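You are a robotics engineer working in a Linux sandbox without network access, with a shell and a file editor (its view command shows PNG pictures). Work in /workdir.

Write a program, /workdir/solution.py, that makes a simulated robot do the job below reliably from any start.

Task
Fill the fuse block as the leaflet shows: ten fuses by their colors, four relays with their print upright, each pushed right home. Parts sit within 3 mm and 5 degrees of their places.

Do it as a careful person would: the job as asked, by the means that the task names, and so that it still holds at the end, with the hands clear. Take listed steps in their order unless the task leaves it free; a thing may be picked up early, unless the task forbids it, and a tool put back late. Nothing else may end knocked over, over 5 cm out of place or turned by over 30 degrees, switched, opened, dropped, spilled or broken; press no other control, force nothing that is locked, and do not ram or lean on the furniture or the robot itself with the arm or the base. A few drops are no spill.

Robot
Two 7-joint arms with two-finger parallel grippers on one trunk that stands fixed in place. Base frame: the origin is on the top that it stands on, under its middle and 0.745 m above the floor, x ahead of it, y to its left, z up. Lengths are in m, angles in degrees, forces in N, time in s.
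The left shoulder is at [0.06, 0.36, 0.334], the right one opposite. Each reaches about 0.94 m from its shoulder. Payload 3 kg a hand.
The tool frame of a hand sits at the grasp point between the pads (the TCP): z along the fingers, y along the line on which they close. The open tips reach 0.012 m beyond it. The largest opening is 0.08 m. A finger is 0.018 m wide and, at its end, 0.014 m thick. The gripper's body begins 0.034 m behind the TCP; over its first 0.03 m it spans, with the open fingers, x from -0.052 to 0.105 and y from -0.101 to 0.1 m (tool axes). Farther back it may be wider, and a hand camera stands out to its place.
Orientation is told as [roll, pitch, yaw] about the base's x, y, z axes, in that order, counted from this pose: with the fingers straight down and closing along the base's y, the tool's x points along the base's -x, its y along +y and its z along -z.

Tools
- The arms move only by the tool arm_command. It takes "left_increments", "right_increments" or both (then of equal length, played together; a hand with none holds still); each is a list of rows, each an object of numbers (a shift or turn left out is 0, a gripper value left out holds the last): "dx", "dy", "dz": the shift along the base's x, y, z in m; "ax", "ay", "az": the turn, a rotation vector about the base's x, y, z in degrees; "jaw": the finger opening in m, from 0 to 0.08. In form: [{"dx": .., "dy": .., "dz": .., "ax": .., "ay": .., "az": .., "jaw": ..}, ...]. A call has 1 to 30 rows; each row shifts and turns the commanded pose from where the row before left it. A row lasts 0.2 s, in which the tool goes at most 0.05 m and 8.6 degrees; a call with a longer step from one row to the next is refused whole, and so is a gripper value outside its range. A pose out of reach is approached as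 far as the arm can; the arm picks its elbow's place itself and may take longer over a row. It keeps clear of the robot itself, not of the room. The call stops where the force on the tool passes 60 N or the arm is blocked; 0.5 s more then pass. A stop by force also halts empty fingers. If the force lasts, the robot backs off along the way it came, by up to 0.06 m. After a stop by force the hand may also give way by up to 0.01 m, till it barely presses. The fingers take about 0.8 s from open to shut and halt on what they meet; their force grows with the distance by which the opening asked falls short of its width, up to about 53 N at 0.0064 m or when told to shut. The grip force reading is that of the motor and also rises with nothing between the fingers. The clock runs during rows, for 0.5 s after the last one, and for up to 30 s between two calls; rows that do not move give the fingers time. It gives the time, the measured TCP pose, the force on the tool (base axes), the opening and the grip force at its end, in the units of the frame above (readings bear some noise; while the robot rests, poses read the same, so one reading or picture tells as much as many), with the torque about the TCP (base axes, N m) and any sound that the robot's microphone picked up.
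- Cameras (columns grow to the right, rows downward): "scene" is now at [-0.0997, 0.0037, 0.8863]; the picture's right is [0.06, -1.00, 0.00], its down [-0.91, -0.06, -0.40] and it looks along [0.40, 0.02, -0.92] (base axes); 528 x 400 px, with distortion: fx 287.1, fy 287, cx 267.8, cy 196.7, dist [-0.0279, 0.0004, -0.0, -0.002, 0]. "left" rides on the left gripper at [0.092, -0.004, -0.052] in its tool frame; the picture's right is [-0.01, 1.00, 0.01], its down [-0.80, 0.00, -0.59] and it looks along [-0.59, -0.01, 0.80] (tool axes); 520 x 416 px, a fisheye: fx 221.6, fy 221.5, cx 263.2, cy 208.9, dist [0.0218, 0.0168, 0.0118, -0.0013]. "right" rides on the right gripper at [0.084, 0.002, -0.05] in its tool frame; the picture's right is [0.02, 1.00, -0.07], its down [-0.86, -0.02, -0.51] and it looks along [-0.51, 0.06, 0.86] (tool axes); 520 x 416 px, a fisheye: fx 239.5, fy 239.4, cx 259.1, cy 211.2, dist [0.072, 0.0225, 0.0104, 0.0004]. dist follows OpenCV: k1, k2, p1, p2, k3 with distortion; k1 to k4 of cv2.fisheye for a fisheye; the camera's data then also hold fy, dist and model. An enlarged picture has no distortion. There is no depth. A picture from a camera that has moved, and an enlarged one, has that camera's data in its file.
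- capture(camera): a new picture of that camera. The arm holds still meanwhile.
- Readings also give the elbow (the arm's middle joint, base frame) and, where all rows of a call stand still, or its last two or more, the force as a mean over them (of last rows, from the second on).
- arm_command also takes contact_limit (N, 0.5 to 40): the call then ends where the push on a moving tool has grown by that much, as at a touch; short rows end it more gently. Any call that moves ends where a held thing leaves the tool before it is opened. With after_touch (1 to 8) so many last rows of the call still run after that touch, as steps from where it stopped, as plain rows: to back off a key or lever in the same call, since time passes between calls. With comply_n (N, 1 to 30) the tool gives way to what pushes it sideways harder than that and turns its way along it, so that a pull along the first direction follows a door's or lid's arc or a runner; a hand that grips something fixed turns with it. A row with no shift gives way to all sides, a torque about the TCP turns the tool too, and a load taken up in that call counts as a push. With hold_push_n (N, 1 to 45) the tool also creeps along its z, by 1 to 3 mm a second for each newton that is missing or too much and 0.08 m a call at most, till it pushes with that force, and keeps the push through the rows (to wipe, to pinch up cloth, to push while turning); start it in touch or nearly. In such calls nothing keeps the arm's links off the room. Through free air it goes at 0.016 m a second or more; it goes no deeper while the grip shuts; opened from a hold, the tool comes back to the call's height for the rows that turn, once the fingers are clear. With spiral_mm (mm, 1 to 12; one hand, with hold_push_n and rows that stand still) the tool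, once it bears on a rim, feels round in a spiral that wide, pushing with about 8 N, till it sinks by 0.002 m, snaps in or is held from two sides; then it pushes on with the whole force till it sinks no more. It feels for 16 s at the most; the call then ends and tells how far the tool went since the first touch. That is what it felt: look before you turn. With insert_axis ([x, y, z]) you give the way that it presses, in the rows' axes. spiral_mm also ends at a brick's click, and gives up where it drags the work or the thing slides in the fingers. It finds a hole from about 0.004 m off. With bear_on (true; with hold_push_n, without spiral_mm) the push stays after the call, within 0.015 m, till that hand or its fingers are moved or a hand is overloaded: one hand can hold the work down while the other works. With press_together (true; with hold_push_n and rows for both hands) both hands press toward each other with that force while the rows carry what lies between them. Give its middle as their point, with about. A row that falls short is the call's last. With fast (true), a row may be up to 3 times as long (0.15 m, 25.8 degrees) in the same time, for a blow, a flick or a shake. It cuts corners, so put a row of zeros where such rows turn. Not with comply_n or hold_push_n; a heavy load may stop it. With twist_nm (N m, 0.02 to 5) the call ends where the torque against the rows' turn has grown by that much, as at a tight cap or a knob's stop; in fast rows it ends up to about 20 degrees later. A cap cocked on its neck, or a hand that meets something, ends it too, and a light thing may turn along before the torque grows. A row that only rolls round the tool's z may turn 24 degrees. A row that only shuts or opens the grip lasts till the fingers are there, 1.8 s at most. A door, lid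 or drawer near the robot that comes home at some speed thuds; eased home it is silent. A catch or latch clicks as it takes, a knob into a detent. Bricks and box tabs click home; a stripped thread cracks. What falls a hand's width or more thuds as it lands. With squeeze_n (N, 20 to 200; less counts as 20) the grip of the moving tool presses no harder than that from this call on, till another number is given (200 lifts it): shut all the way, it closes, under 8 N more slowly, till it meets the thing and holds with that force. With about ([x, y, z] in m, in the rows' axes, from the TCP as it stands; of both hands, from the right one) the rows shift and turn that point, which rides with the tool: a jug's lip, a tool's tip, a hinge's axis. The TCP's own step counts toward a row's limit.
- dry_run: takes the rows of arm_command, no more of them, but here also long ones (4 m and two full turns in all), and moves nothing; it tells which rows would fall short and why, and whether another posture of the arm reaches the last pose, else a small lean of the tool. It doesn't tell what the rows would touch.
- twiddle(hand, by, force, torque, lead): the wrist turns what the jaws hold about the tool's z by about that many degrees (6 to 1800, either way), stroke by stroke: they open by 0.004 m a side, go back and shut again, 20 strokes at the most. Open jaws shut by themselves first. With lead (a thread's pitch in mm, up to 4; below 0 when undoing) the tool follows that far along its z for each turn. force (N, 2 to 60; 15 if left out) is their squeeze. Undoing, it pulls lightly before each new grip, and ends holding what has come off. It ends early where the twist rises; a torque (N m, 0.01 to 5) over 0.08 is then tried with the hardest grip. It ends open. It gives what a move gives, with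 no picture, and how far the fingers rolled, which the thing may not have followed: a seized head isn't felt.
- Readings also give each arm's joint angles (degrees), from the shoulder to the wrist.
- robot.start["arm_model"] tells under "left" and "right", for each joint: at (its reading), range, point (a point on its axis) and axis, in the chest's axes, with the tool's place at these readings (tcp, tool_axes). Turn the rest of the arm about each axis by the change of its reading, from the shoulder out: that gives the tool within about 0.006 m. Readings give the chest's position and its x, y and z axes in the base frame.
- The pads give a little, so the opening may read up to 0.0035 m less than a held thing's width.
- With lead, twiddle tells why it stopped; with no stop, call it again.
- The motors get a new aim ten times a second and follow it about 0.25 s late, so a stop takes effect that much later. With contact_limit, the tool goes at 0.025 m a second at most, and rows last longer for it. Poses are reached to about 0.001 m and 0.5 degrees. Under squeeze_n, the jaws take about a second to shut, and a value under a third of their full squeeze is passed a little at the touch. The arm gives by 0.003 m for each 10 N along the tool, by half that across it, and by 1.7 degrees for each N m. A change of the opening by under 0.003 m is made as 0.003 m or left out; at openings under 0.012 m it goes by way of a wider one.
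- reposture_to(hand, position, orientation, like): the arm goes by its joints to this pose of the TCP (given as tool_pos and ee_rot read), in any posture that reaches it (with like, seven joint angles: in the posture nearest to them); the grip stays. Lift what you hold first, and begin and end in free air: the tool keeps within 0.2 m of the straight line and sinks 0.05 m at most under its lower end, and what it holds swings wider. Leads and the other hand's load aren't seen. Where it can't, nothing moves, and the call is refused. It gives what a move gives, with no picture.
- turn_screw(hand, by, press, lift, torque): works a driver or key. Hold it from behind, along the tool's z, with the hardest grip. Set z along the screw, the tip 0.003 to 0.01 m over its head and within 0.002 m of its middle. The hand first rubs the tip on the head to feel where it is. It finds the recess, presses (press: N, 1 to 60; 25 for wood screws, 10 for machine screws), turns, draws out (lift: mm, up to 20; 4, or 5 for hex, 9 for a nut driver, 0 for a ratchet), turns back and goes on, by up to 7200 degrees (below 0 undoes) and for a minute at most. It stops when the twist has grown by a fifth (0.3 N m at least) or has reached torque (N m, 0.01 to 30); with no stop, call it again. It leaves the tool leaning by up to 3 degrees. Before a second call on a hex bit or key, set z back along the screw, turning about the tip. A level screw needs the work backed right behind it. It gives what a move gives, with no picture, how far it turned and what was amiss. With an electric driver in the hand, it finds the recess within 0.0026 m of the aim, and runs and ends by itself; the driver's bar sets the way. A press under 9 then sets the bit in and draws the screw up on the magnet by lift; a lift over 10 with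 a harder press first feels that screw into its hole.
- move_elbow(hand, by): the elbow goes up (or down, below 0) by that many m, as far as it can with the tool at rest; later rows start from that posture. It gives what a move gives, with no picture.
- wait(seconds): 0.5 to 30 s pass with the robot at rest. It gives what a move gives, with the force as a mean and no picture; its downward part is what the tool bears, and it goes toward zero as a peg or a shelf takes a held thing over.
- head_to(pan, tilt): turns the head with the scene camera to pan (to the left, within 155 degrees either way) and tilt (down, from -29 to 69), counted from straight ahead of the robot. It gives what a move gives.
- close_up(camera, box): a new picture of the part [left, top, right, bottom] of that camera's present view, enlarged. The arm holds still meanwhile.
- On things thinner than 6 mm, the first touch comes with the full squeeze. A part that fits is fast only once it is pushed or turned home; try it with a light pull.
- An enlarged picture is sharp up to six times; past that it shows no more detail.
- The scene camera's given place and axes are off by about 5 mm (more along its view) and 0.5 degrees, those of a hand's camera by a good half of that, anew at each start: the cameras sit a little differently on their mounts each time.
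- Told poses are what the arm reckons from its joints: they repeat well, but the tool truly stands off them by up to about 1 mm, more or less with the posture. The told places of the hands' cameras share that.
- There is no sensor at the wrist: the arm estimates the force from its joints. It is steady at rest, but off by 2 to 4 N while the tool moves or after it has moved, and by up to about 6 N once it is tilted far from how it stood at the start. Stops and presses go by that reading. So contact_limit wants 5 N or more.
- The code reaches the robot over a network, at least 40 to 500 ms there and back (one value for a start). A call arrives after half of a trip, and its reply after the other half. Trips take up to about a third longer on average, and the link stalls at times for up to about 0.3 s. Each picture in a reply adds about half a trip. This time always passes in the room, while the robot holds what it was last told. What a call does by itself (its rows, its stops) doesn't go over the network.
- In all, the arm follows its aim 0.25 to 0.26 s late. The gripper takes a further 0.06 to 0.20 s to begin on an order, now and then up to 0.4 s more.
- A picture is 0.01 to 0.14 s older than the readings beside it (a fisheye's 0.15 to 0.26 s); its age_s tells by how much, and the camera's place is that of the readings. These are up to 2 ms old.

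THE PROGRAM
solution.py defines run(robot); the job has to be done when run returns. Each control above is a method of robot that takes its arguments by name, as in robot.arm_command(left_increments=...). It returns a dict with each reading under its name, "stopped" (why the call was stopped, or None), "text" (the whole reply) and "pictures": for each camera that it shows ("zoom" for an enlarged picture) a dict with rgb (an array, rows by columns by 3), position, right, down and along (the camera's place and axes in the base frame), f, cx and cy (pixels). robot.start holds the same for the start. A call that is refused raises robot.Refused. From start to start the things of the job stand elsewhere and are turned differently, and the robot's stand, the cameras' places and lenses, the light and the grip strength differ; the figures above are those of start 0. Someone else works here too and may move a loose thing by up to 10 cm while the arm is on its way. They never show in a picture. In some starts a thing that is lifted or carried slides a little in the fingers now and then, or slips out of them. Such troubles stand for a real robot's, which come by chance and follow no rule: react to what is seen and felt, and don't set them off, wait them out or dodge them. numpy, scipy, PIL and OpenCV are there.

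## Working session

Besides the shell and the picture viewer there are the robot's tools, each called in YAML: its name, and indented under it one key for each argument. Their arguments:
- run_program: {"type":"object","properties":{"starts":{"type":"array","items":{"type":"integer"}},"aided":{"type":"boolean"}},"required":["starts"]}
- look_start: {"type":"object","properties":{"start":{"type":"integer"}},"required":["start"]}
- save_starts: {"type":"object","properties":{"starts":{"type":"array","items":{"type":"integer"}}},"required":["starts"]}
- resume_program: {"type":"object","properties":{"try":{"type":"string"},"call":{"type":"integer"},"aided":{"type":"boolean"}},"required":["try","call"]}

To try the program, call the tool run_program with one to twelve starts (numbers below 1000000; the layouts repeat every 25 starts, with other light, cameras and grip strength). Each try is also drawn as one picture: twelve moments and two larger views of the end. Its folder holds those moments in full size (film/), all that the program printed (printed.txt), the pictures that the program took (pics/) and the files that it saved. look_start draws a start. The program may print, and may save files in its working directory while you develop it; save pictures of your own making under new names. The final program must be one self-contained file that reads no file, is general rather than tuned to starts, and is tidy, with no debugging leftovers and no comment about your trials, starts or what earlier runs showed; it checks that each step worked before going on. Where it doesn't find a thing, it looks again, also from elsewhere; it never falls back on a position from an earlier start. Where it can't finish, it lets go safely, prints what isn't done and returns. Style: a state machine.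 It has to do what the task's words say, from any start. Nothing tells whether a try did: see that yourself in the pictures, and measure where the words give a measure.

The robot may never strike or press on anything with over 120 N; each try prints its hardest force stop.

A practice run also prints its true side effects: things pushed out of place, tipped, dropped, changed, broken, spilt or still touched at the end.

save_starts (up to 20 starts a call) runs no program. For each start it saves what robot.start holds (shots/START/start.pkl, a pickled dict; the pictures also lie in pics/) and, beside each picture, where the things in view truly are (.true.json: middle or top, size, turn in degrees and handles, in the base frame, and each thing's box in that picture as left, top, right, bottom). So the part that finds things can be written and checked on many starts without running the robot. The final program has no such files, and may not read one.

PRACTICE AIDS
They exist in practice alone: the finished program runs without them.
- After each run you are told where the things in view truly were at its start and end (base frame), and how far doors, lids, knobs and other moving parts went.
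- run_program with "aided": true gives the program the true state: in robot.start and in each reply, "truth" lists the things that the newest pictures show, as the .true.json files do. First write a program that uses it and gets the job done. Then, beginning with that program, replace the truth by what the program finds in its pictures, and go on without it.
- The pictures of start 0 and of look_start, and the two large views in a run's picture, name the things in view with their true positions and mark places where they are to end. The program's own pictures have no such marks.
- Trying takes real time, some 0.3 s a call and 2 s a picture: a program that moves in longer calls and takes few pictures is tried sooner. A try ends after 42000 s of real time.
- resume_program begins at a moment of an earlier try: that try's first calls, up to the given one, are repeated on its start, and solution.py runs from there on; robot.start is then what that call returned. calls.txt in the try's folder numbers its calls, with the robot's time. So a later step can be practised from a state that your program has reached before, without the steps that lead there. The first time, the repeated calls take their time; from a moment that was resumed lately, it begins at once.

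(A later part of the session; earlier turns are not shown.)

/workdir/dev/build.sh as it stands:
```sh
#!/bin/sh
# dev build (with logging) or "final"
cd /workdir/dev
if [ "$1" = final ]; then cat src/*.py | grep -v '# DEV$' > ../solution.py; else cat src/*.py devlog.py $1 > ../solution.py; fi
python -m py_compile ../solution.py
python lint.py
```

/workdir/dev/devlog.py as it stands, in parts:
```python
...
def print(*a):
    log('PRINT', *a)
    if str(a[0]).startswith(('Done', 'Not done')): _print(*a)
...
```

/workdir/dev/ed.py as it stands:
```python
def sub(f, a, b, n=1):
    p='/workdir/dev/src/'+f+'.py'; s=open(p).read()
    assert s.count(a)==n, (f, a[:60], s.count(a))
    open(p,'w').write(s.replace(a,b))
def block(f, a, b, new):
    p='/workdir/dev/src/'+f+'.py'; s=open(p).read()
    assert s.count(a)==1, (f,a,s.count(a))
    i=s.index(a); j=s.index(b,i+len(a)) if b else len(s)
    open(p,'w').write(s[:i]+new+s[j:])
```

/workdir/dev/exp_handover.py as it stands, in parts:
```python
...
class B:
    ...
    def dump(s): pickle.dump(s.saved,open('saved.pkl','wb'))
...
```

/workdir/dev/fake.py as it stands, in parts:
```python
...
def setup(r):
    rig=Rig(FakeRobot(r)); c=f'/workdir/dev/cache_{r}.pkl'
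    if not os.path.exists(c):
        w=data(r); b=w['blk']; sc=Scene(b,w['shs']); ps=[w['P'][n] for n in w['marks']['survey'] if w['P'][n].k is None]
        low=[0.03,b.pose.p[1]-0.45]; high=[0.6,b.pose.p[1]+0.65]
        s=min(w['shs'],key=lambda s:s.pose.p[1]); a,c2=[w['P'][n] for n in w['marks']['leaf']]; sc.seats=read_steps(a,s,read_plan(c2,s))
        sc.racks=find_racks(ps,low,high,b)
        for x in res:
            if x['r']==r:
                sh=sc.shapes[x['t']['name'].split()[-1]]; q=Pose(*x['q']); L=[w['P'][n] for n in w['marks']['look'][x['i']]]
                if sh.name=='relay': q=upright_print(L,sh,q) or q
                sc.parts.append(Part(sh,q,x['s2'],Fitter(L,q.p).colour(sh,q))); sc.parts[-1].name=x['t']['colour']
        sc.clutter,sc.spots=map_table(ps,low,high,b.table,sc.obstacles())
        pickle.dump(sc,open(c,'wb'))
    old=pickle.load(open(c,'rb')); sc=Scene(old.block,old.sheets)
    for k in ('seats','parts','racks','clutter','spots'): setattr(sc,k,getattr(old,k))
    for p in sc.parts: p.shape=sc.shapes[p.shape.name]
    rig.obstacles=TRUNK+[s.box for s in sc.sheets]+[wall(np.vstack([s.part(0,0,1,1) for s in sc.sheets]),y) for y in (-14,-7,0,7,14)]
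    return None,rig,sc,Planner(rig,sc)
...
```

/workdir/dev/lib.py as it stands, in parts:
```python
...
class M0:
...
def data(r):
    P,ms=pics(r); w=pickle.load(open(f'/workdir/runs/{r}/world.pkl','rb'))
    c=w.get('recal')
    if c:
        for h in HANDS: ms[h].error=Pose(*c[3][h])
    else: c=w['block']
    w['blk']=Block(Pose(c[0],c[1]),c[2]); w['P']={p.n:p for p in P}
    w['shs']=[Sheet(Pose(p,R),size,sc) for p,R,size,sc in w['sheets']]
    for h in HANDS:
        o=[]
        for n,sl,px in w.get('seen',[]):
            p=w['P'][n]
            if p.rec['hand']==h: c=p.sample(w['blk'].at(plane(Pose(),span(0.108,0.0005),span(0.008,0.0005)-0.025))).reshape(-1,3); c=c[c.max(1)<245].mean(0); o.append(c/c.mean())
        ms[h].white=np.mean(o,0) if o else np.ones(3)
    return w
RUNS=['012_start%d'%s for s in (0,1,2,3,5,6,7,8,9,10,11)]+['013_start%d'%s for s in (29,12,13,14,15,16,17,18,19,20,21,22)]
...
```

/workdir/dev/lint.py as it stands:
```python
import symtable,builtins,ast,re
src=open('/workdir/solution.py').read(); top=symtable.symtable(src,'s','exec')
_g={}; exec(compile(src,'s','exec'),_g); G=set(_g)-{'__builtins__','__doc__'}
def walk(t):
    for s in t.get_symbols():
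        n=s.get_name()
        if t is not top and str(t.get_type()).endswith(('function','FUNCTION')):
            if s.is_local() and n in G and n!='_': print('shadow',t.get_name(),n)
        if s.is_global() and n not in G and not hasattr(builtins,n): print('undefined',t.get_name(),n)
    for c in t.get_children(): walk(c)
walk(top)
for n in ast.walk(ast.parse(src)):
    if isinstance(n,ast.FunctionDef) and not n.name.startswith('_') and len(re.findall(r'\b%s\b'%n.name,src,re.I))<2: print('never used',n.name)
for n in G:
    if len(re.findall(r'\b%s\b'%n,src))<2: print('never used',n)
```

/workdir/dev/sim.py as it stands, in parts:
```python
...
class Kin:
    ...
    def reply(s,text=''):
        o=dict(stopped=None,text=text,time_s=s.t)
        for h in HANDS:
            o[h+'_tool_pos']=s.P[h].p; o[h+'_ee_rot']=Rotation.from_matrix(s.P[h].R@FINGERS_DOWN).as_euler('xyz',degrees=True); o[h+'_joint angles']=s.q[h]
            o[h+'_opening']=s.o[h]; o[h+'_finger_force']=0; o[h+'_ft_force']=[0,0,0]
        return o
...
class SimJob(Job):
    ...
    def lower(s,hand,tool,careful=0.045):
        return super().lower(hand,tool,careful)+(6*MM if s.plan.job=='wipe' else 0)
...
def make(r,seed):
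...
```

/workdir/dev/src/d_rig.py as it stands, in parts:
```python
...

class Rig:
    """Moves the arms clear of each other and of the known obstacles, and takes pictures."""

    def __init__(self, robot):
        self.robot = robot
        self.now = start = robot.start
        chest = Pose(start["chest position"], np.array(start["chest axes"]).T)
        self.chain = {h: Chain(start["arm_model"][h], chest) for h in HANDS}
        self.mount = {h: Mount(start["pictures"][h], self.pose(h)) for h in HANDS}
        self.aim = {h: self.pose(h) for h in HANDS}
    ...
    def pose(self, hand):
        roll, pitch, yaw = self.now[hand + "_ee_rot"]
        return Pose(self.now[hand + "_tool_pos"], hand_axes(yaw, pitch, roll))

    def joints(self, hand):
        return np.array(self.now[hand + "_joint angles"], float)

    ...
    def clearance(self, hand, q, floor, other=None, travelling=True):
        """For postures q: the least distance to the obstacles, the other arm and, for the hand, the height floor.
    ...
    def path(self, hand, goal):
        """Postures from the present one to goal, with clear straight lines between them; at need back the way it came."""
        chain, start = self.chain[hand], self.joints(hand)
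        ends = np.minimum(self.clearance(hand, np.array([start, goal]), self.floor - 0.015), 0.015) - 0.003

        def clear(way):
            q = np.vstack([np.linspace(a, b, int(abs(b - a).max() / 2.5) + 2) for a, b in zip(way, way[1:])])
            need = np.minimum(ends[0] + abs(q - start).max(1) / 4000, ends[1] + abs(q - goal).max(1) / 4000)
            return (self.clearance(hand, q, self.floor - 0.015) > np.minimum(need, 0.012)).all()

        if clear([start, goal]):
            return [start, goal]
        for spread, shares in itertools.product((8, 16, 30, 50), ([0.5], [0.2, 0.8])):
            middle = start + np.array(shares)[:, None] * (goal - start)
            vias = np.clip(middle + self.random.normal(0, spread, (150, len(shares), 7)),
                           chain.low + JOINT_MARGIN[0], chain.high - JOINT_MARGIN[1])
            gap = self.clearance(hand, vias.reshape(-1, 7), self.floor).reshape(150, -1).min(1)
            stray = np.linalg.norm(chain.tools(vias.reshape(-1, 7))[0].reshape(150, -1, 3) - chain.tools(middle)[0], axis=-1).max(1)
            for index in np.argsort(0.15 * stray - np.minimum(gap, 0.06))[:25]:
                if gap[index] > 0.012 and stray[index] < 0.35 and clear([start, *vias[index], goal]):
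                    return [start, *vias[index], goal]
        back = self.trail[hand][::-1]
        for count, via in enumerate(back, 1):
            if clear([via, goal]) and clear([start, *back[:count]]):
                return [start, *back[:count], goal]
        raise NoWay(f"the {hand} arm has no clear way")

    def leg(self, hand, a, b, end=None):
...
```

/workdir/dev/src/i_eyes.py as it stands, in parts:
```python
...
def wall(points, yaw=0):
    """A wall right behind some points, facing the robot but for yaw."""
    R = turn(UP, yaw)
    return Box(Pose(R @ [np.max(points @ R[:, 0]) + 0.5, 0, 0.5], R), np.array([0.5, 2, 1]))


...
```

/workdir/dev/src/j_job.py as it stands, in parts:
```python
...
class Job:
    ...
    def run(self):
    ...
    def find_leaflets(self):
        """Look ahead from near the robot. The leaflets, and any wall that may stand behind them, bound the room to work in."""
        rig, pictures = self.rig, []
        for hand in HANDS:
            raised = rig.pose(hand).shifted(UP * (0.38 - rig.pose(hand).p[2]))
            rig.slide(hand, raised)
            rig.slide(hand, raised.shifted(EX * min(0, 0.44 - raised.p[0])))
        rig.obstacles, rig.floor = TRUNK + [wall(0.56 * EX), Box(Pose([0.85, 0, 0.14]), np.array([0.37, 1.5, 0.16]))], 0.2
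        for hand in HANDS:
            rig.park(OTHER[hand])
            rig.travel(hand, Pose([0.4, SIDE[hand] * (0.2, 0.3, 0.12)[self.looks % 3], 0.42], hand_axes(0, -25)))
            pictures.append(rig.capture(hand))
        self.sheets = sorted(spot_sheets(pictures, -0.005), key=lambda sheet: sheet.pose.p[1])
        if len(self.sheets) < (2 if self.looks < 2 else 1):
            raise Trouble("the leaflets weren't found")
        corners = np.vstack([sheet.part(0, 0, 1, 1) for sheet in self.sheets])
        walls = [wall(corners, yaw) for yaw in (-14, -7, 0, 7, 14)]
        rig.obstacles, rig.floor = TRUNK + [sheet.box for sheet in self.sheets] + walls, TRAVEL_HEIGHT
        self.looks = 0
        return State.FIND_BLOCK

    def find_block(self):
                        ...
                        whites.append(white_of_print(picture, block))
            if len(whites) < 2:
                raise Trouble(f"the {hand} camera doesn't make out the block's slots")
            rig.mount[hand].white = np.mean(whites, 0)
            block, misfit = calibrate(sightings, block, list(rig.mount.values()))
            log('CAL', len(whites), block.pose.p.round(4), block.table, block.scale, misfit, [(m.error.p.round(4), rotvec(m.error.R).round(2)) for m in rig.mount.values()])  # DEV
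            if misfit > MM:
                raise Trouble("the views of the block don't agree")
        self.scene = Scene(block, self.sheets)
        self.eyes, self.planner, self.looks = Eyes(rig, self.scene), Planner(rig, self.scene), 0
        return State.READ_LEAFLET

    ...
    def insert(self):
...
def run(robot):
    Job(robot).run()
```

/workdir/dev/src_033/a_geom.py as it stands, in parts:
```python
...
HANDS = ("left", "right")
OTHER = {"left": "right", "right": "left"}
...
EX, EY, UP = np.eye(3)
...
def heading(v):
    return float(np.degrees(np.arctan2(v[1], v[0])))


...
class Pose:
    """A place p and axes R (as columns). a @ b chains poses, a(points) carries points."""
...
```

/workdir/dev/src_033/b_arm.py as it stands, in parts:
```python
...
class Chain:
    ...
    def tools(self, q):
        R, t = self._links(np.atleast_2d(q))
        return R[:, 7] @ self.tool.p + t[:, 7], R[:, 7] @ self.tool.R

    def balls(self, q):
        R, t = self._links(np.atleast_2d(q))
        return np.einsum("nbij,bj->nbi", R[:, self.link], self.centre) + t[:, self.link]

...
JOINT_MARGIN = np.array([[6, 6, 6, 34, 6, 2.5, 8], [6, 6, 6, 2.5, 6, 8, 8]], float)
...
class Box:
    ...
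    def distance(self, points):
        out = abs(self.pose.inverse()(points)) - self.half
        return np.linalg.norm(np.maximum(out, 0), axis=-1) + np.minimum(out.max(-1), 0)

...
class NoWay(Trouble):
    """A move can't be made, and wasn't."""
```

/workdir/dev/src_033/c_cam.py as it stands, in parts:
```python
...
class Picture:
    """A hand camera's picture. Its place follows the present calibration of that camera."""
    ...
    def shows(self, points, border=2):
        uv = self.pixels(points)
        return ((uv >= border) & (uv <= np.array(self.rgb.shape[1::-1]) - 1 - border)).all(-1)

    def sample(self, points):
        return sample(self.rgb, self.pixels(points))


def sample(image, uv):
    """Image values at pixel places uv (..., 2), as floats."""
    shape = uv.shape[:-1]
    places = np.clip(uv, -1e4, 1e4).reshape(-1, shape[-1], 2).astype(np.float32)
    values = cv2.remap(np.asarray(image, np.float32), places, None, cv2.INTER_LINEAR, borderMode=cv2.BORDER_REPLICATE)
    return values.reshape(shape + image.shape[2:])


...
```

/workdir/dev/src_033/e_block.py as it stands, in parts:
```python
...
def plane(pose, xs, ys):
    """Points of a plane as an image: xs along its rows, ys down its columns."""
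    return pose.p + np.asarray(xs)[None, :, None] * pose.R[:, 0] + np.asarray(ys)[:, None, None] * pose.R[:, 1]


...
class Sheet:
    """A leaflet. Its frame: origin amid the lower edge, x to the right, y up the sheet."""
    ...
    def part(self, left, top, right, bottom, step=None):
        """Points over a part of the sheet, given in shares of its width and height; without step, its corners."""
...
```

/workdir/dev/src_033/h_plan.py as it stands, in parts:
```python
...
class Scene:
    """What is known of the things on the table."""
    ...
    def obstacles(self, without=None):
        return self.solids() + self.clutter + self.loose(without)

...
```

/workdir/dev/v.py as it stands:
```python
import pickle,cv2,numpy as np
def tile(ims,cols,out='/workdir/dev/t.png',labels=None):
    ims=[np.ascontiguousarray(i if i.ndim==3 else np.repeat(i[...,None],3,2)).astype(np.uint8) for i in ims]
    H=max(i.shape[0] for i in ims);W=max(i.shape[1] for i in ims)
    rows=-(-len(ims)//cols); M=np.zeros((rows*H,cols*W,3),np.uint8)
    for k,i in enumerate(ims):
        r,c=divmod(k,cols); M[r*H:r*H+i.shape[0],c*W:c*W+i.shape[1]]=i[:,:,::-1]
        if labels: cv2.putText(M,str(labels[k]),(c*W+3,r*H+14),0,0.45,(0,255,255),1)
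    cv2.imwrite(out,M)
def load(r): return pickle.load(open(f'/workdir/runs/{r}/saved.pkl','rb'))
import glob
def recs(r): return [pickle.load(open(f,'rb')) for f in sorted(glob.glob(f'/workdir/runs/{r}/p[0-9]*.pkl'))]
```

```bash
cd /workdir/dev && (python sim.py 0 > s0.txt 2>&1 &) ; (python sim.py 1 > s1.txt 2>&1 &) ; cat > w1.py <<'EOF'
from lib import *
class FR:
    def __init__(s,r): s.start=pickle.load(open(f'/workdir/runs/{r}/start.pkl','rb'))
r='033_start111'
rig=Rig(FR(r))
S=pickle.load(open(sorted(glob.glob(f'/workdir/runs/{r}/s0*.pkl'))[0],'rb'))
sheets=[Sheet(Pose(s[1]['pose'][1]['p'],s[1]['pose'][1]['R']),s[1]['size'],1) for s in S['scene'][1]['sheets']]
corners=np.vstack([s.part(0,0,1,1) for s in sheets]); print(corners)
c=rig.chain['right']; b=c.balls(np.array([-36, 40, 1, 93, 24, 87, -8.]))[0]
for y in (-14,-7,0,7,14): print(y,(wall(corners,y).distance(b)-c.radius).min())
EOF
python w1.py
cd /workdir && python - <<'EOF'
import sys; sys.path.insert(0,'dev')
from v import *
import glob
ims=[]
for i in range(25):
    f=glob.glob(f'shots/{i}/pics/*scene.png')[0]
    ims.append(cv2.resize(cv2.imread(f)[:,:,::-1],(380,288),interpolation=cv2.INTER_AREA))
tile(ims,5,labels=list(range(25)))
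EOF
```

```text
[[ 0.6452 -0.077   0.2625]
 [ 0.5862 -0.4968  0.2625]
 [ 0.4922 -0.0555 -0.005 ]
 [ 0.4332 -0.4753 -0.005 ]
 [ 0.7443  0.6479  0.2676]
 [ 0.6992  0.2183  0.2676]
 [ 0.5878  0.6643 -0.005 ]
 [ 0.5427  0.2347 -0.005 ]]
-14 -0.14213193095717364
-7 -0.0849619306475042
0 0.08029184086551214
7 0.23574890735390167
14 0.38730390051536
```

View /workdir/dev/t.png

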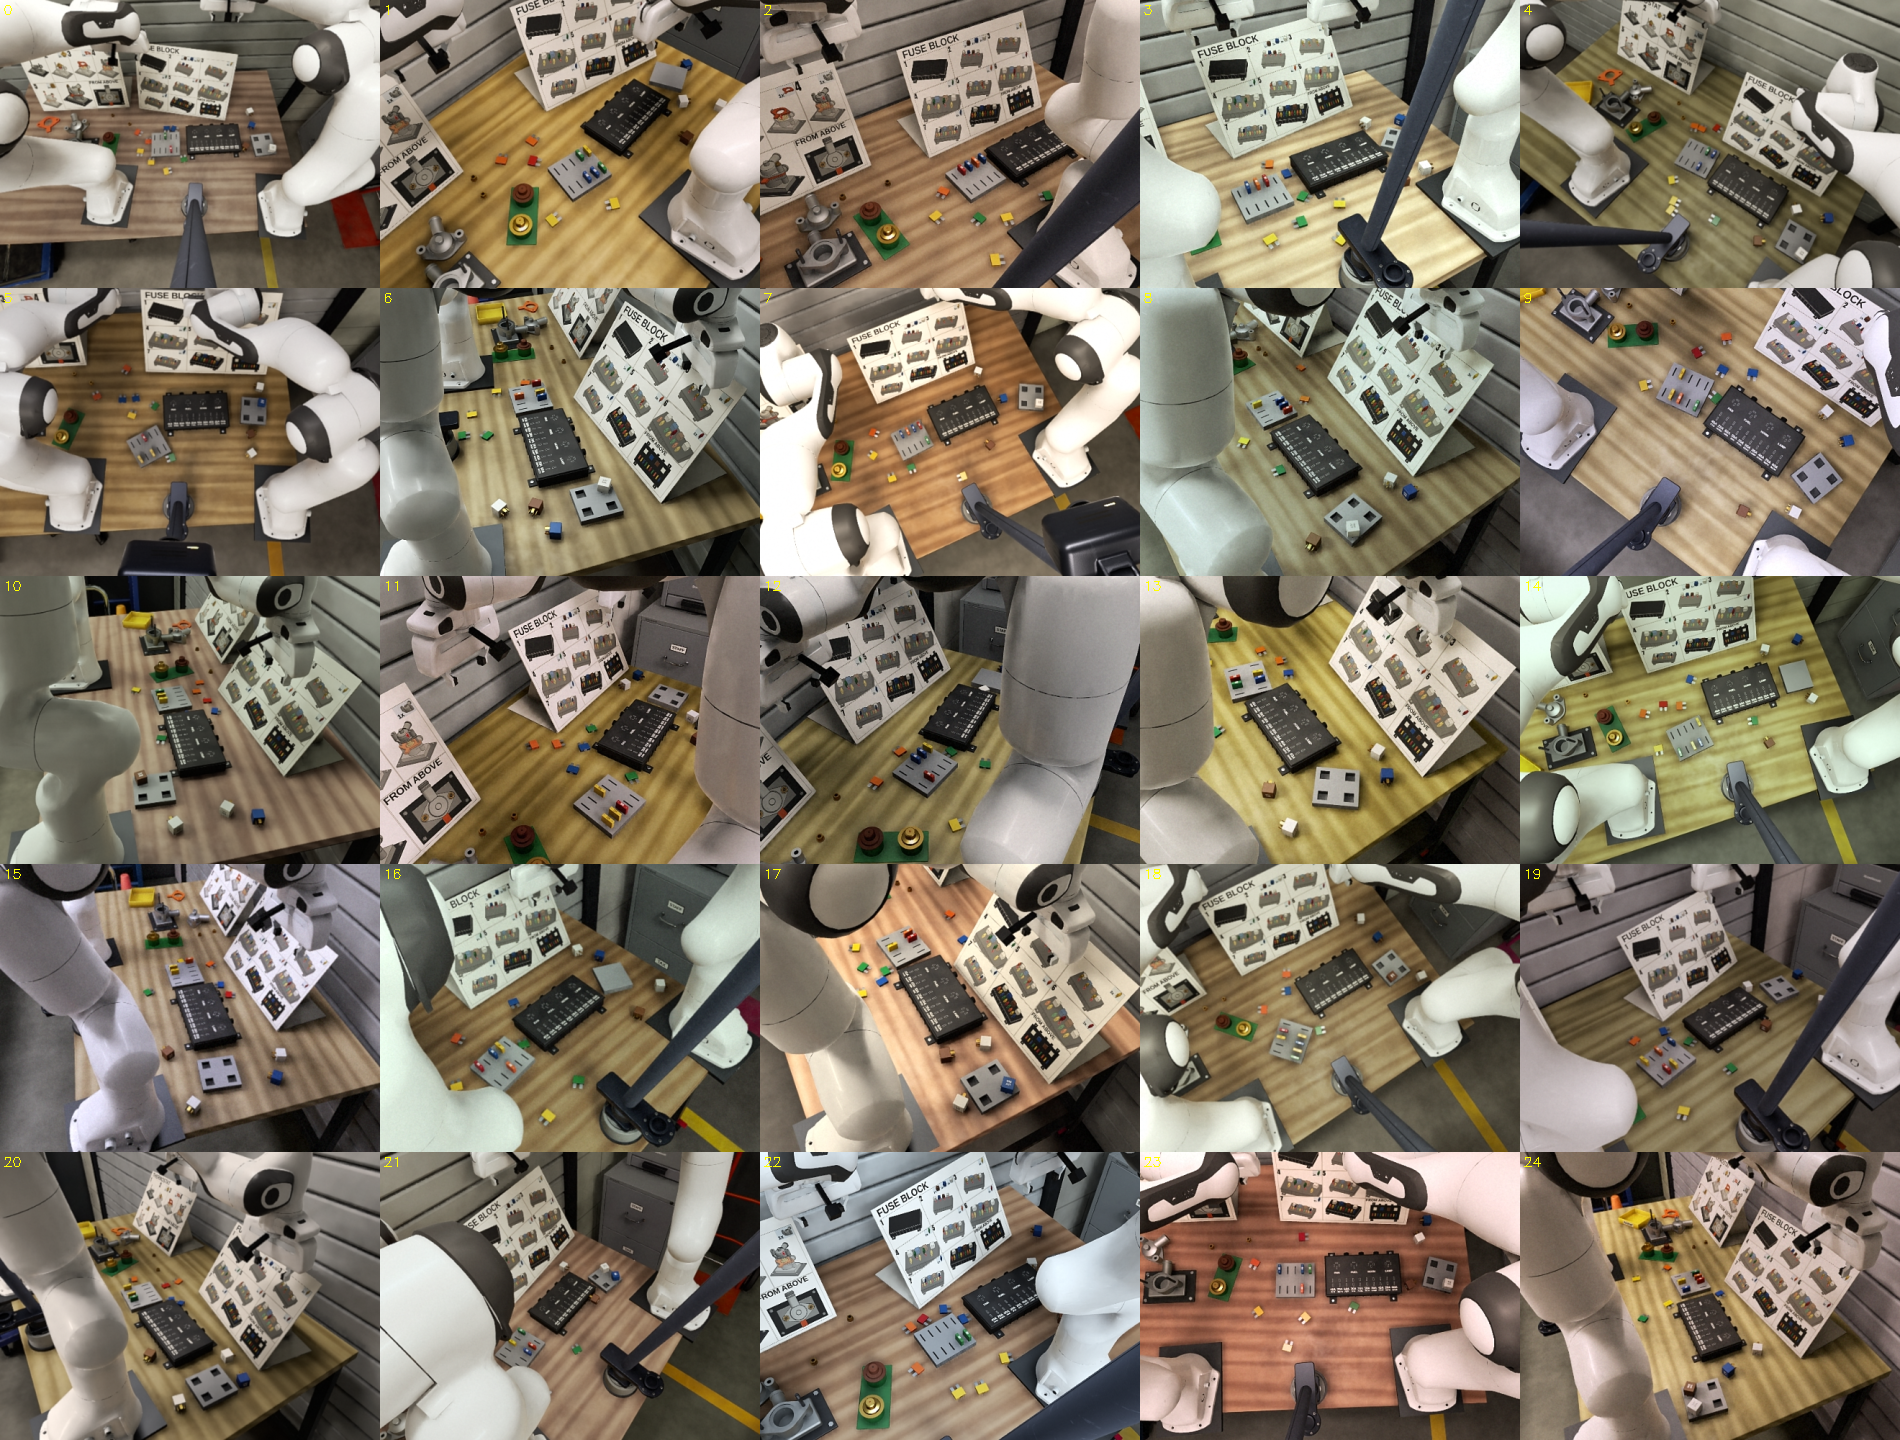

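```bash
cd /workdir/dev && cat > w2.py <<'EOF'
from lib import *
import json
ims=[]
for i in (14,18,21,16):
    st=pickle.load(open(f'/workdir/shots/{i}/start.pkl','rb')); p=st['pictures']['scene']
    P=Picture(p,M0())
    pts=plane(Pose([0,0,-0.745],np.array([[0,-1,0],[-1,0,0],[0,0,-1.]])),np.arange(-0.2,2.4,0.005),np.arange(-1.4,0.8,0.005))
    im=P.sample(pts)*P.shows(pts)[...,None]; im=np.ascontiguousarray(im.astype(np.uint8))
    for y in np.arange(0,2.4,0.5): c=int((y+0.2)/0.005); im[:,c]=(0,255,0); cv2.putText(im,'%.1f'%-y,(c,430),0,0.4,(255,255,0))
    for x in np.arange(-0.5,1.4,0.5): r=int((1.4-x)/0.005); im[r]=(0,255,0); cv2.putText(im,'%.1f'%x,(0,r),0,0.4,(255,255,0))
    ims.append(im)
tile(ims,2,labels=[14,18,21,16])
for r in RUNS:
    w=pickle.load(open(f'/workdir/runs/{r}/world.pkl','rb')); print(r[9:],np.round(w['block'][0][:2],2),end='; ')
EOF
python w2.py
```

```text
0 [ 0.27 -0.07]; 1 [ 0.35 -0.46]; 2 [ 0.29 -0.5 ]; 3 [ 0.3  -0.13]; 5 [ 0.31 -0.05]; 6 [ 0.27 -0.05]; 7 [ 0.3  -0.12]; 8 [ 0.33 -0.1 ]; 9 [ 0.28 -0.1 ]; 10 [ 0.33 -0.08]; 11 [ 0.27 -0.15]; 29 [ 0.27 -0.08]; 12 [ 0.32 -0.1 ]; 13 [ 0.32 -0.07]; 14 [ 0.29 -0.08]; 15 [ 0.31 -0.1 ]; 16 [ 0.31 -0.1 ]; 17 [ 0.3  -0.12]; 18 [ 0.3  -0.14]; 19 [ 0.32 -0.15]; 20 [ 0.3 -0.2]; 21 [ 0.3  -0.09]; 22 [ 0.29 -0.4 ]; 
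```

View /workdir/dev/t.png

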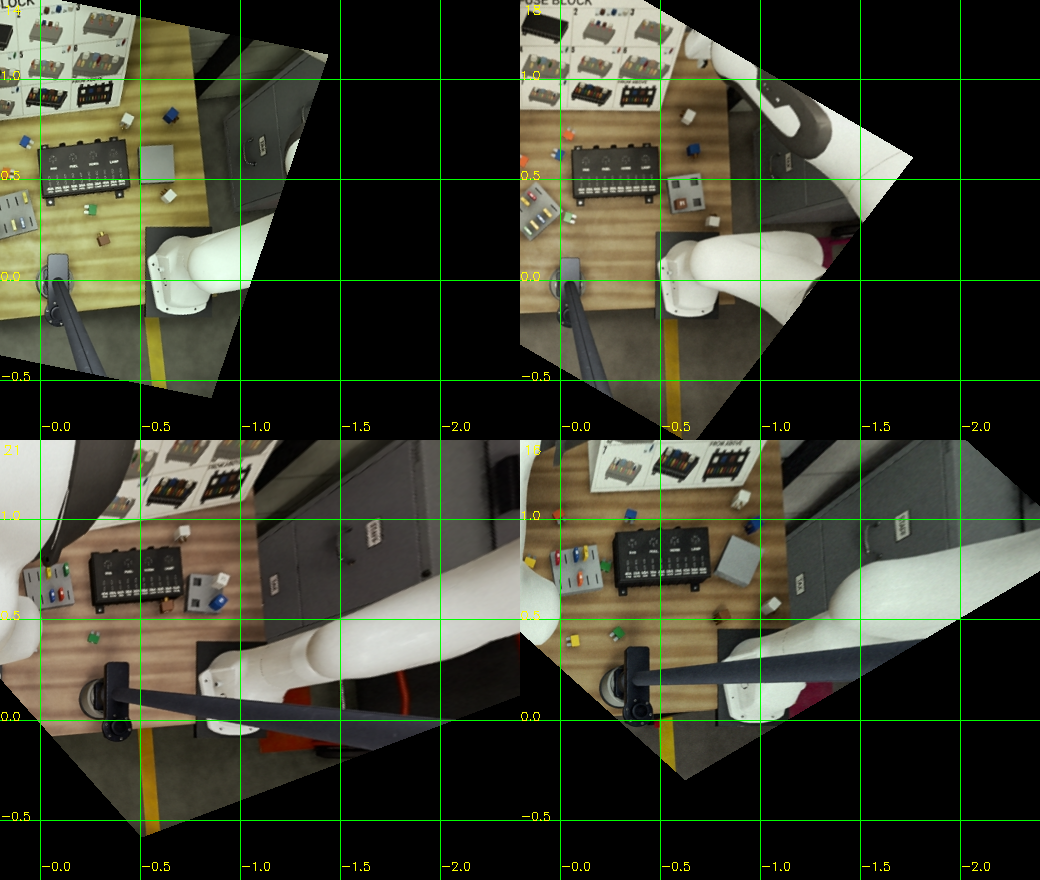

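```bash
cd /workdir/dev && sleep 560; cat s0.txt s1.txt | cut -c1-220
```

```text
0 11/12 cpu170 sim1274 carry 7m x0.15..0.46 y-0.25..0.30 z0.22 PSSSSPSSSSWSSSSh. h. LSSSSh. . hT(INSERT:the right arm has no clear way)T(INSERT:the right arm has no clear way)T(LAY:the right arm has no clear way)LSSSST(P
2 14/14 cpu143 sim1349 carry 11m x0.12..0.54 y-0.29..0.44 z0.33 WWWLh. . Lh. Lh. Lh. PLh. Lh. Lh. Lh. . h. . . . 
5 14/14 cpu23 sim1054 carry 6m x0.17..0.49 y-0.23..0.37 z0.20 Lh. . h. Lh. . . h. h. Lh. Lh. h. . h. h. 
7 14/14 cpu20 sim1039 carry 6m x0.19..0.45 y-0.28..0.36 z0.19 h. h. h. L. Lh. Lh. Lh. h. . Lh. . . . . 
9 14/14 cpu118 sim1157 carry 8m x0.15..0.52 y-0.32..0.34 z0.25 PPLh. h. Lh. h. . Lh. . h. . Lh. . h. Lh. h. 
11 14/14 cpu129 sim1168 carry 8m x0.16..0.54 y-0.37..0.31 z0.24 PWPLh. h. h. Lh. . . . h. Lh. Lh. h. . h. Lh. 
1 14/14 cpu121 sim1119 carry 9m x0.19..0.51 y-0.29..0.38 z0.19 Lh. Lh. Lh. Lh. . Ph. Ph. . . h. h. Lh. . . 
3 14/14 cpu71 sim1215 carry 8m x0.16..0.53 y-0.32..0.32 z0.21 LLPLh. h. h. h. h. Lh. Lh. h. h. Lh. . . Lh. . 
6 14/14 cpu126 sim1355 carry 8m x0.11..0.43 y-0.24..0.39 z0.35 LLh. Lh. Lh. . drydrydryT(PICK:the left arm would fall short)Lh. WLh. . Lh. Wh. . Lh. . h. . 
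8 14/14 cpu19 sim974 carry 6m x0.17..0.51 y-0.24..0.37 z0.20 h. h. Lh. . . Lh. h. h. h. Lh. h. . . . 
10 14/14 cpu165 sim1190 carry 7m x0.18..0.54 y-0.28..0.30 z0.21 PPh. h. . Lh. . . Lh. . h. Lh. Ph. Lh. Lh. h. 
29 14/14 cpu82 sim1241 carry 8m x0.13..0.46 y-0.26..0.36 z0.28 Ph. h. h. L. Lh. h. Lh. h. . Lh. Lh. Lh. . . 
```

```bash
cd /workdir/dev && head -1 s0.txt; ls *.txt; grep -h "^0 " *.txt | cut -c1-300
```

```text
0 11/12 cpu170 sim1274 carry 7m x0.15..0.46 y-0.25..0.30 z0.22 PSSSSPSSSSWSSSSh. h. LSSSSh. . hT(INSERT:the right arm has no clear way)T(INSERT:the right arm has no clear way)T(LAY:the right arm has no clear way)LSSSST(PICK:the right arm has no clear way)SSSSLSSSSh. PSSSSLSSSSh. . h. LSSSSh. . LSSSShT(INSERT:the right arm has no clear way). hT(INSERT:the right arm has no clear way)T(INSERT:the right arm has no clear way)
s0.txt
s1.txt
0 11/12 cpu170 sim1274 carry 7m x0.15..0.46 y-0.25..0.30 z0.22 PSSSSPSSSSWSSSSh. h. LSSSSh. . hT(INSERT:the right arm has no clear way)T(INSERT:the right arm has no clear way)T(LAY:the right arm has no clear way)LSSSST(PICK:the right arm has no clear way)SSSSLSSSSh. PSSSSLSSSSh. . h. LSSSSh. . LSSSS
```

```bash
cd /workdir/dev && cat > w3.py <<'EOF'
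from fake import *
for r in RUNS:
    _,rig,sc,pl=setup(r)
    W=rig.obstacles[-5:]
    def xat(y): return min((W_.pose.p@W_.pose.R[:,0]-0.5-W_.pose.R[1,0]*y)/W_.pose.R[0,0] for W_ in W)
    print(r[9:],[(s.pose.p[:2].round(2).tolist(),round(heading(s.pose.R[:,0])+90)) for s in sorted(sc.sheets,key=lambda s:s.pose.p[1])],'wall x at y=-.8,-.4,0,.4,.8:',np.round([xat(y) for y in (-.8,-.4,0,.4,.8)],2))
EOF
python w3.py; sleep 200;  cat s0.txt s1.txt | cut -c1-200 | grep -E "^(1[2-9]|2[0-2]) "
```

```text
0 [([0.43, 0.09], -6), ([0.43, 0.57], 6)] wall x at y=-.8,-.4,0,.4,.8: [0.4  0.5  0.58 0.61 0.57]
1 [([0.52, -0.51], -10), ([0.52, 0.18], 6)] wall x at y=-.8,-.4,0,.4,.8: [0.62 0.7  0.69 0.64 0.54]
2 [([0.46, -0.45], -4), ([0.54, 0.12], 0)] wall x at y=-.8,-.4,0,.4,.8: [0.57 0.66 0.69 0.68 0.58]
3 [([0.51, -0.1], 6), ([0.54, 0.49], 0)] wall x at y=-.8,-.4,0,.4,.8: [0.56 0.66 0.69 0.69 0.67]
5 [([0.5, -0.09], 2), ([0.49, 0.59], 6)] wall x at y=-.8,-.4,0,.4,.8: [0.54 0.64 0.68 0.68 0.63]
6 [([0.46, -0.05], 16), ([0.42, 0.6], 6)] wall x at y=-.8,-.4,0,.4,.8: [0.54 0.64 0.67 0.62 0.57]
7 [([0.5, -0.06], -6), ([0.59, 0.48], -4)] wall x at y=-.8,-.4,0,.4,.8: [0.5  0.6  0.69 0.74 0.72]
8 [([0.54, -0.05], 0), ([0.48, 0.54], 6)] wall x at y=-.8,-.4,0,.4,.8: [0.57 0.67 0.71 0.68 0.62]
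9 [([0.52, -0.17], -2), ([0.56, 0.5], -2)] wall x at y=-.8,-.4,0,.4,.8: [0.55 0.65 0.7  0.72 0.69]
10 [([0.52, -0.04], 6), ([0.57, 0.53], 0)] wall x at y=-.8,-.4,0,.4,.8: [0.55 0.65 0.72 0.72 0.7 ]
11 [([0.46, -0.27], -8), ([0.55, 0.45], -6)] wall x at y=-.8,-.4,0,.4,.8: [0.51 0.61 0.66 0.71 0.69]
29 [([0.42, -0.1], 4), ([0.47, 0.55], 4)] wall x at y=-.8,-.4,0,.4,.8: [0.45 0.55 0.61 0.64 0.6 ]
12 [([0.52, -0.11], -10), ([0.56, 0.52], 0)] wall x at y=-.8,-.4,0,.4,.8: [0.54 0.64 0.72 0.73 0.71]
13 [([0.55, -0.13], -2), ([0.52, 0.55], 4)] wall x at y=-.8,-.4,0,.4,.8: [0.59 0.69 0.71 0.71 0.66]
14 [([0.47, 0.02], 6), ([0.46, 0.57], 6)] wall x at y=-.8,-.4,0,.4,.8: [0.49 0.59 0.65 0.64 0.59]
15 [([0.52, -0.04], 0), ([0.61, 0.49], -4)] wall x at y=-.8,-.4,0,.4,.8: [0.53 0.63 0.71 0.76 0.74]
16 [([0.53, -0.12], 2), ([0.52, 0.54], 4)] wall x at y=-.8,-.4,0,.4,.8: [0.56 0.66 0.68 0.68 0.64]
17 [([0.43, -0.25], 4), ([0.55, 0.5], 0)] wall x at y=-.8,-.4,0,.4,.8: [0.51 0.61 0.67 0.71 0.69]
18 [([0.52, -0.06], 0), ([0.51, 0.49], 4)] wall x at y=-.8,-.4,0,.4,.8: [0.54 0.64 0.67 0.67 0.62]
19 [([0.5, -0.17], 18), ([0.48, 0.5], 8)] wall x at y=-.8,-.4,0,.4,.8: [0.57 0.67 0.69 0.64 0.58]
20 [([0.47, -0.26], -10), ([0.55, 0.41], -2)] wall x at y=-.8,-.4,0,.4,.8: [0.5  0.6  0.66 0.7  0.65]
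21 [([0.49, -0.17], 12), ([0.47, 0.55], 6)] wall x at y=-.8,-.4,0,.4,.8: [0.59 0.69 0.7  0.66 0.6 ]
22 [([0.47, -0.38], 12), ([0.53, 0.22], -2)] wall x at y=-.8,-.4,0,.4,.8: [0.59 0.67 0.69 0.69 0.59]
12 14/14 cpu149 sim1119 carry 7m x0.18..0.45 y-0.29..0.32 z0.33 PPLh. h. Lh. h. Lh. Ph. . h. h. h. h. . . . 
13 14/14 cpu23 sim1087 carry 7m x0.14..0.51 y-0.25..0.34 z0.25 Lh. h. h. Lh. . Lh. Lh. . h. h. h. . Lh. . 
15 14/14 cpu51 sim1177 carry 8m x0.17..0.53 y-0.35..0.30 z0.20 h. h. h. Ph. . . Lh. h. Lh. . Lh. Lh. Lh. Lh. 
17 14/14 cpu30 sim1113 carry 7m x0.16..0.50 y-0.31..0.36 z0.23 Lh. . h. h. Lh. . Lh. h. Lh. h. . . Lh. h. 
19 14/14 cpu100 sim1088 carry 7m x0.16..0.50 y-0.33..0.42 z0.20 PLPh. h. Lh. h. . Lh. . h. h. . Lh. . h. . 
21 14/14 cpu26 sim1040 carry 6m x0.18..0.48 y-0.21..0.36 z0.21 . . Lh. h. Lh. Lh. . h. . h. Lh. . . Lh. 
```

```bash
cd /workdir/dev && cat s0.txt s1.txt | cut -c1-200 | grep -E "^(14|16|18|20|22) "; pkill -f sim.py; cat > e2.py <<'EOF'
from ed import *
sub('j_job','(-14, -7, 0, 7, 14)','(-8, 0, 8)')
sub('j_job','''        self.scene = Scene(block, self.sheets)
''','''        # Furniture may stand beside the table, so the arms don't swing far out either.
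        rig.obstacles += [wall(np.array([block.pose.p + 0.75 * side * EY, 0.82 * side * EY]), 90 * side) for side in (1, -1)]
        self.scene = Scene(block, self.sheets)
''')
EOF
python e2.py; sed -i 's/(-14,-7,0,7,14)\]/(-8,0,8)]+[wall(np.array([sc.block.pose.p + 0.75 * side * EY, 0.82 * side * EY]), 90 * side) for side in (1, -1)]/' fake.py; (python sim.py 0 > s0.txt 2>&1 &) ; (python sim.py 1 > s1.txt 2>&1 &) ; sleep 570; cat s0.txt s1.txt | cut -c1-300
```

```text
0 12/12 cpu155 sim1226 carry 8m x0.14..0.46 y-0.25..0.30 z0.21 PSSSSPSSSSWSSSSh. h. LSSSSh. . hT(INSERT:the right arm has no clear way). PSSSSLSSSSh. . h. LSSSSh. . LSSSSh. hT(INSERT:the right arm has no clear way)T(INSERT:the right arm has no clear way)T(LAY:the right arm has no clear way)LSSSSh. 
2 14/14 cpu140 sim1349 carry 11m x0.12..0.54 y-0.29..0.44 z0.33 WWWLh. . Lh. Lh. Lh. PLh. Lh. Lh. Lh. . h. . . . 
5 14/14 cpu22 sim1054 carry 6m x0.17..0.49 y-0.23..0.37 z0.20 Lh. . h. Lh. . . h. h. Lh. Lh. h. . h. h. 
7 14/14 cpu20 sim1042 carry 6m x0.19..0.45 y-0.28..0.36 z0.22 h. h. h. L. Lh. Lh. Lh. h. . Lh. . . . . 
9 14/14 cpu117 sim1157 carry 8m x0.15..0.52 y-0.32..0.34 z0.25 PPLh. h. Lh. h. . Lh. . h. . Lh. . h. Lh. h. 
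1 14/14 cpu121 sim1119 carry 9m x0.19..0.51 y-0.29..0.38 z0.19 Lh. Lh. Lh. Lh. . Ph. Ph. . . h. h. Lh. . . 
3 14/14 cpu77 sim1215 carry 8m x0.16..0.54 y-0.32..0.32 z0.21 LLPLh. h. h. h. h. Lh. Lh. h. h. Lh. . . Lh. . 
6 14/14 cpu120 sim1355 carry 8m x0.11..0.43 y-0.24..0.39 z0.35 LLh. Lh. Lh. . drydrydryT(PICK:the left arm would fall short)Lh. WLh. . Lh. Wh. . Lh. . h. . 
8 14/14 cpu20 sim974 carry 6m x0.17..0.51 y-0.24..0.37 z0.20 h. h. Lh. . . Lh. h. h. h. Lh. h. . . . 
10 14/14 cpu166 sim1190 carry 7m x0.18..0.54 y-0.28..0.30 z0.21 PPh. h. . Lh. . . Lh. . h. Lh. Ph. Lh. Lh. h. 
```

```bash
cd /workdir/dev && cat > w4.py <<'EOF'
from sim import *
r=RUNS[0]
job,k=make(r,0); cases=[]
_p=Rig.path
def path(s,hand,goal):
    try: return _p(s,hand,goal)
    except NoWay:
        cases.append((hand,{h:s.joints(h) for h in HANDS},goal)); c=s.chain[hand]
        print(hand,s.joints(hand).round(),goal.round(),s.pose(hand).p,c.tools(goal)[0],s.pose(OTHER[hand]).p,s.clearance(hand,np.array([s.joints(hand),goal]),s.floor-0.015),flush=True)
        pickle.dump(cases,open('cases0.pkl','wb'))
        raise
Rig.path=path
job.run()
EOF
timeout 560 python w4.py; cat s0.txt s1.txt | cut -c1-300 | grep -E "^(11|29|1[2-9]|2[0-2]) "
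```

```text
right [-46.  35.  87. 156. -17.  -6. -41.] [-37. -37.  -9. 149.  -6.  68. -42.] [0.35   0.0427 0.2236] [[ 0.3  -0.62  0.36]] [0.35 0.13 0.17] [0.0557 0.0952]
right [-46.  35.  87. 156. -16.  -6. -42.] [-37. -37.  -9. 149.  -6.  68. -42.] [0.35   0.0427 0.2236] [[ 0.3  -0.62  0.36]] [0.35 0.13 0.17] [0.0557 0.0952]
right [-46.  35.  87. 156. -16.  -6. -42.] [-37. -37.  -9. 149.  -6.  68. -42.] [0.35   0.0427 0.2236] [[ 0.3  -0.62  0.36]] [0.35 0.13 0.17] [0.0557 0.0952]
right [-46.  35.  87. 156. -16.  -6. -42.] [-37. -37.  -9. 149.  -6.  68. -42.] [0.35   0.0427 0.2236] [[ 0.3  -0.62  0.36]] [0.35 0.13 0.17] [0.0557 0.0952]
11 14/14 cpu125 sim1174 carry 8m x0.16..0.54 y-0.37..0.31 z0.24 PWPLh. h. h. Lh. . . . h. Lh. Lh. h. . h. Lh. 
29 14/14 cpu79 sim1233 carry 8m x0.13..0.46 y-0.26..0.38 z0.28 Ph. h. h. L. Lh. h. Lh. h. . Lh. Lh. Lh. . . 
13 14/14 cpu37 sim1087 carry 7m x0.14..0.51 y-0.25..0.34 z0.25 Lh. h. h. Lh. . Lh. Lh. . h. h. h. . Lh. . 
15 14/14 cpu82 sim1177 carry 8m x0.17..0.53 y-0.35..0.30 z0.20 h. h. h. Ph. . . Lh. h. Lh. . Lh. Lh. Lh. Lh. 
17 14/14 cpu48 sim1113 carry 7m x0.16..0.50 y-0.31..0.36 z0.23 Lh. . h. h. Lh. . Lh. h. Lh. h. . . Lh. h. 
```

```bash
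cd /workdir/dev && cat > e3.py <<'EOF'
from ed import *
sub('d_rig','''        back = self.trail[hand][::-1]
        for count, via in enumerate(back, 1):
            if clear([via, goal]) and clear([start, *back[:count]]):
                return [start, *back[:count], goal]
        raise NoWay(f"the {hand} arm has no clear way")
''','''        aims = self.random.uniform(np.minimum(start, goal) - 45, np.maximum(start, goal) + 45, (500, 7))
        if way := winding_way(start, goal, clear, [*self.trail[hand][::-1], *np.clip(aims, low, high)]):
            return way
        raise NoWay(f"the {hand} arm has no clear way")
''')
sub('d_rig','''            vias = np.clip(middle + self.random.normal(0, spread, (150, len(shares), 7)),
                           chain.low + JOINT_MARGIN[0], chain.high - JOINT_MARGIN[1])
''','''            vias = np.clip(middle + self.random.normal(0, spread, (150, len(shares), 7)), low, high)
''')
sub('d_rig','''        chain, start = self.chain[hand], self.joints(hand)
        ends =''','''        chain, start = self.chain[hand], self.joints(hand)
        low, high = chain.low + JOINT_MARGIN[0], chain.high - JOINT_MARGIN[1]
        ends =''')
sub('d_rig','''class Rig:
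''','''def winding_way(start, goal, clear, aims):
    """Grow a tree of clear ways from either end toward each of the aims. Where the trees meet, return the way, shortened."""
    trees = [[[start]], [[goal]]]
    for aim in aims:
        for tree, other in (trees, trees[::-1]):
            way = min(tree, key=lambda way: np.linalg.norm(way[-1] - aim))
            steps = (way[-1] + share * (aim - way[-1]) for share in (1, 0.5, 0.25, 0.1))
            if (via := next((step for step in steps if clear([way[-1], step])), None)) is None:
                continue
            tree.append(way + [via])
            rest = min(other, key=lambda way: np.linalg.norm(way[-1] - via))
            if clear([via, rest[-1]]):
                way, kept = (tree[-1] + rest[::-1])[::1 if tree is trees[0] else -1], [0]
                while kept[-1] < len(way) - 1:
                    kept.append(max(i for i in range(kept[-1] + 1, len(way)) if i == kept[-1] + 1 or clear([way[kept[-1]], way[i]])))
                return [way[i] for i in kept]
    return None


class Rig:
''')
EOF
python e3.py; cat > w5.py <<'EOF'
from sim import *
job,k=make(RUNS[0],0); rig=job.rig
for hand,q,goal in pickle.load(open('cases0.pkl','rb'))[:2]:
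    k.q=dict(q); rig.now=k.reply()
    for i in range(6):
        t=time.time()
        try:
            w=rig.path(hand,goal); Q=np.vstack([np.linspace(a,b,10) for a,b in zip(w,w[1:])]); T=rig.chain[hand].tools(Q)[0]; print(len(w),w[-1] is goal,T.min(0).round(2),T.max(0).round(2),end=' ')
        except NoWay: print('X',end=' ')
        print('%.1fs'%(time.time()-t))
EOF
python w5.py;  cat s0.txt s1.txt | cut -c1-300 | grep -E "^(12|14|16|18|19|2[0-2]) "
```

```text
4 True [ 0.24 -0.62  0.14] [0.44 0.04 0.42] 1.8s
3 True [ 0.3  -0.62  0.13] [0.47 0.04 0.47] 1.0s
3 True [ 0.3  -0.62  0.14] [0.46 0.04 0.47] 0.8s
4 True [ 0.18 -0.62  0.15] [0.35 0.04 0.36] 1.6s
3 True [ 0.3  -0.65  0.15] [0.47 0.04 0.39] 1.1s
4 True [ 0.23 -0.62  0.12] [0.38 0.05 0.36] 0.6s
3 True [ 0.3  -0.62  0.12] [0.43 0.04 0.36] 0.6s
3 True [ 0.3  -0.62  0.15] [0.44 0.04 0.43] 1.4s
3 True [ 0.3  -0.62  0.12] [0.4  0.04 0.36] 0.7s
4 True [ 0.2  -0.62  0.12] [0.46 0.07 0.36] 1.2s
3 True [ 0.3  -0.62  0.14] [0.47 0.04 0.36] 0.7s
5 True [ 0.3  -0.62  0.14] [0.41 0.04 0.36] 1.2s
12 14/14 cpu232 sim1119 carry 7m x0.18..0.45 y-0.29..0.32 z0.33 PPLh. h. Lh. h. Lh. Ph. . h. h. h. h. . . . 
```

```bash
cd /workdir/dev && sleep 330; cat s0.txt s1.txt | cut -c1-300 | grep -E "^(14|16|18|19|2[0-2]) "; ./build.sh | grep -v "undefined top"
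pgrep -f sim.py
```

```text
14 14/14 cpu115 sim1095 carry 7m x0.15..0.53 y-0.25..0.34 z0.22 Ph. h. h. h. . WLh. . Lh. . h. h. h. . Lh. 
16 14/14 cpu106 sim1166 carry 7m x0.15..0.53 y-0.34..0.32 z0.21 PPh. h. Lh. h. Lh. . Ph. h. Lh. h. . . Lh. . 
18 14/14 cpu30 sim986 carry 6m x0.16..0.50 y-0.34..0.29 z0.20 LLh. h. . Lh. . . . h. . Lh. Lh. . h. . 
20 14/14 cpu70 sim1233 carry 8m x0.16..0.48 y-0.34..0.35 z0.20 LWLh. Lh. h. Ph. . . Lh. Lh. . h. Lh. h. h. Lh. 
19 14/14 cpu123 sim1088 carry 7m x0.16..0.50 y-0.33..0.42 z0.20 PLPh. h. Lh. h. . Lh. . h. h. . Lh. . h. . 
21 14/14 cpu23 sim1040 carry 6m x0.18..0.48 y-0.21..0.36 z0.21 . . Lh. h. Lh. Lh. . h. . h. Lh. . . Lh. 
10893
```

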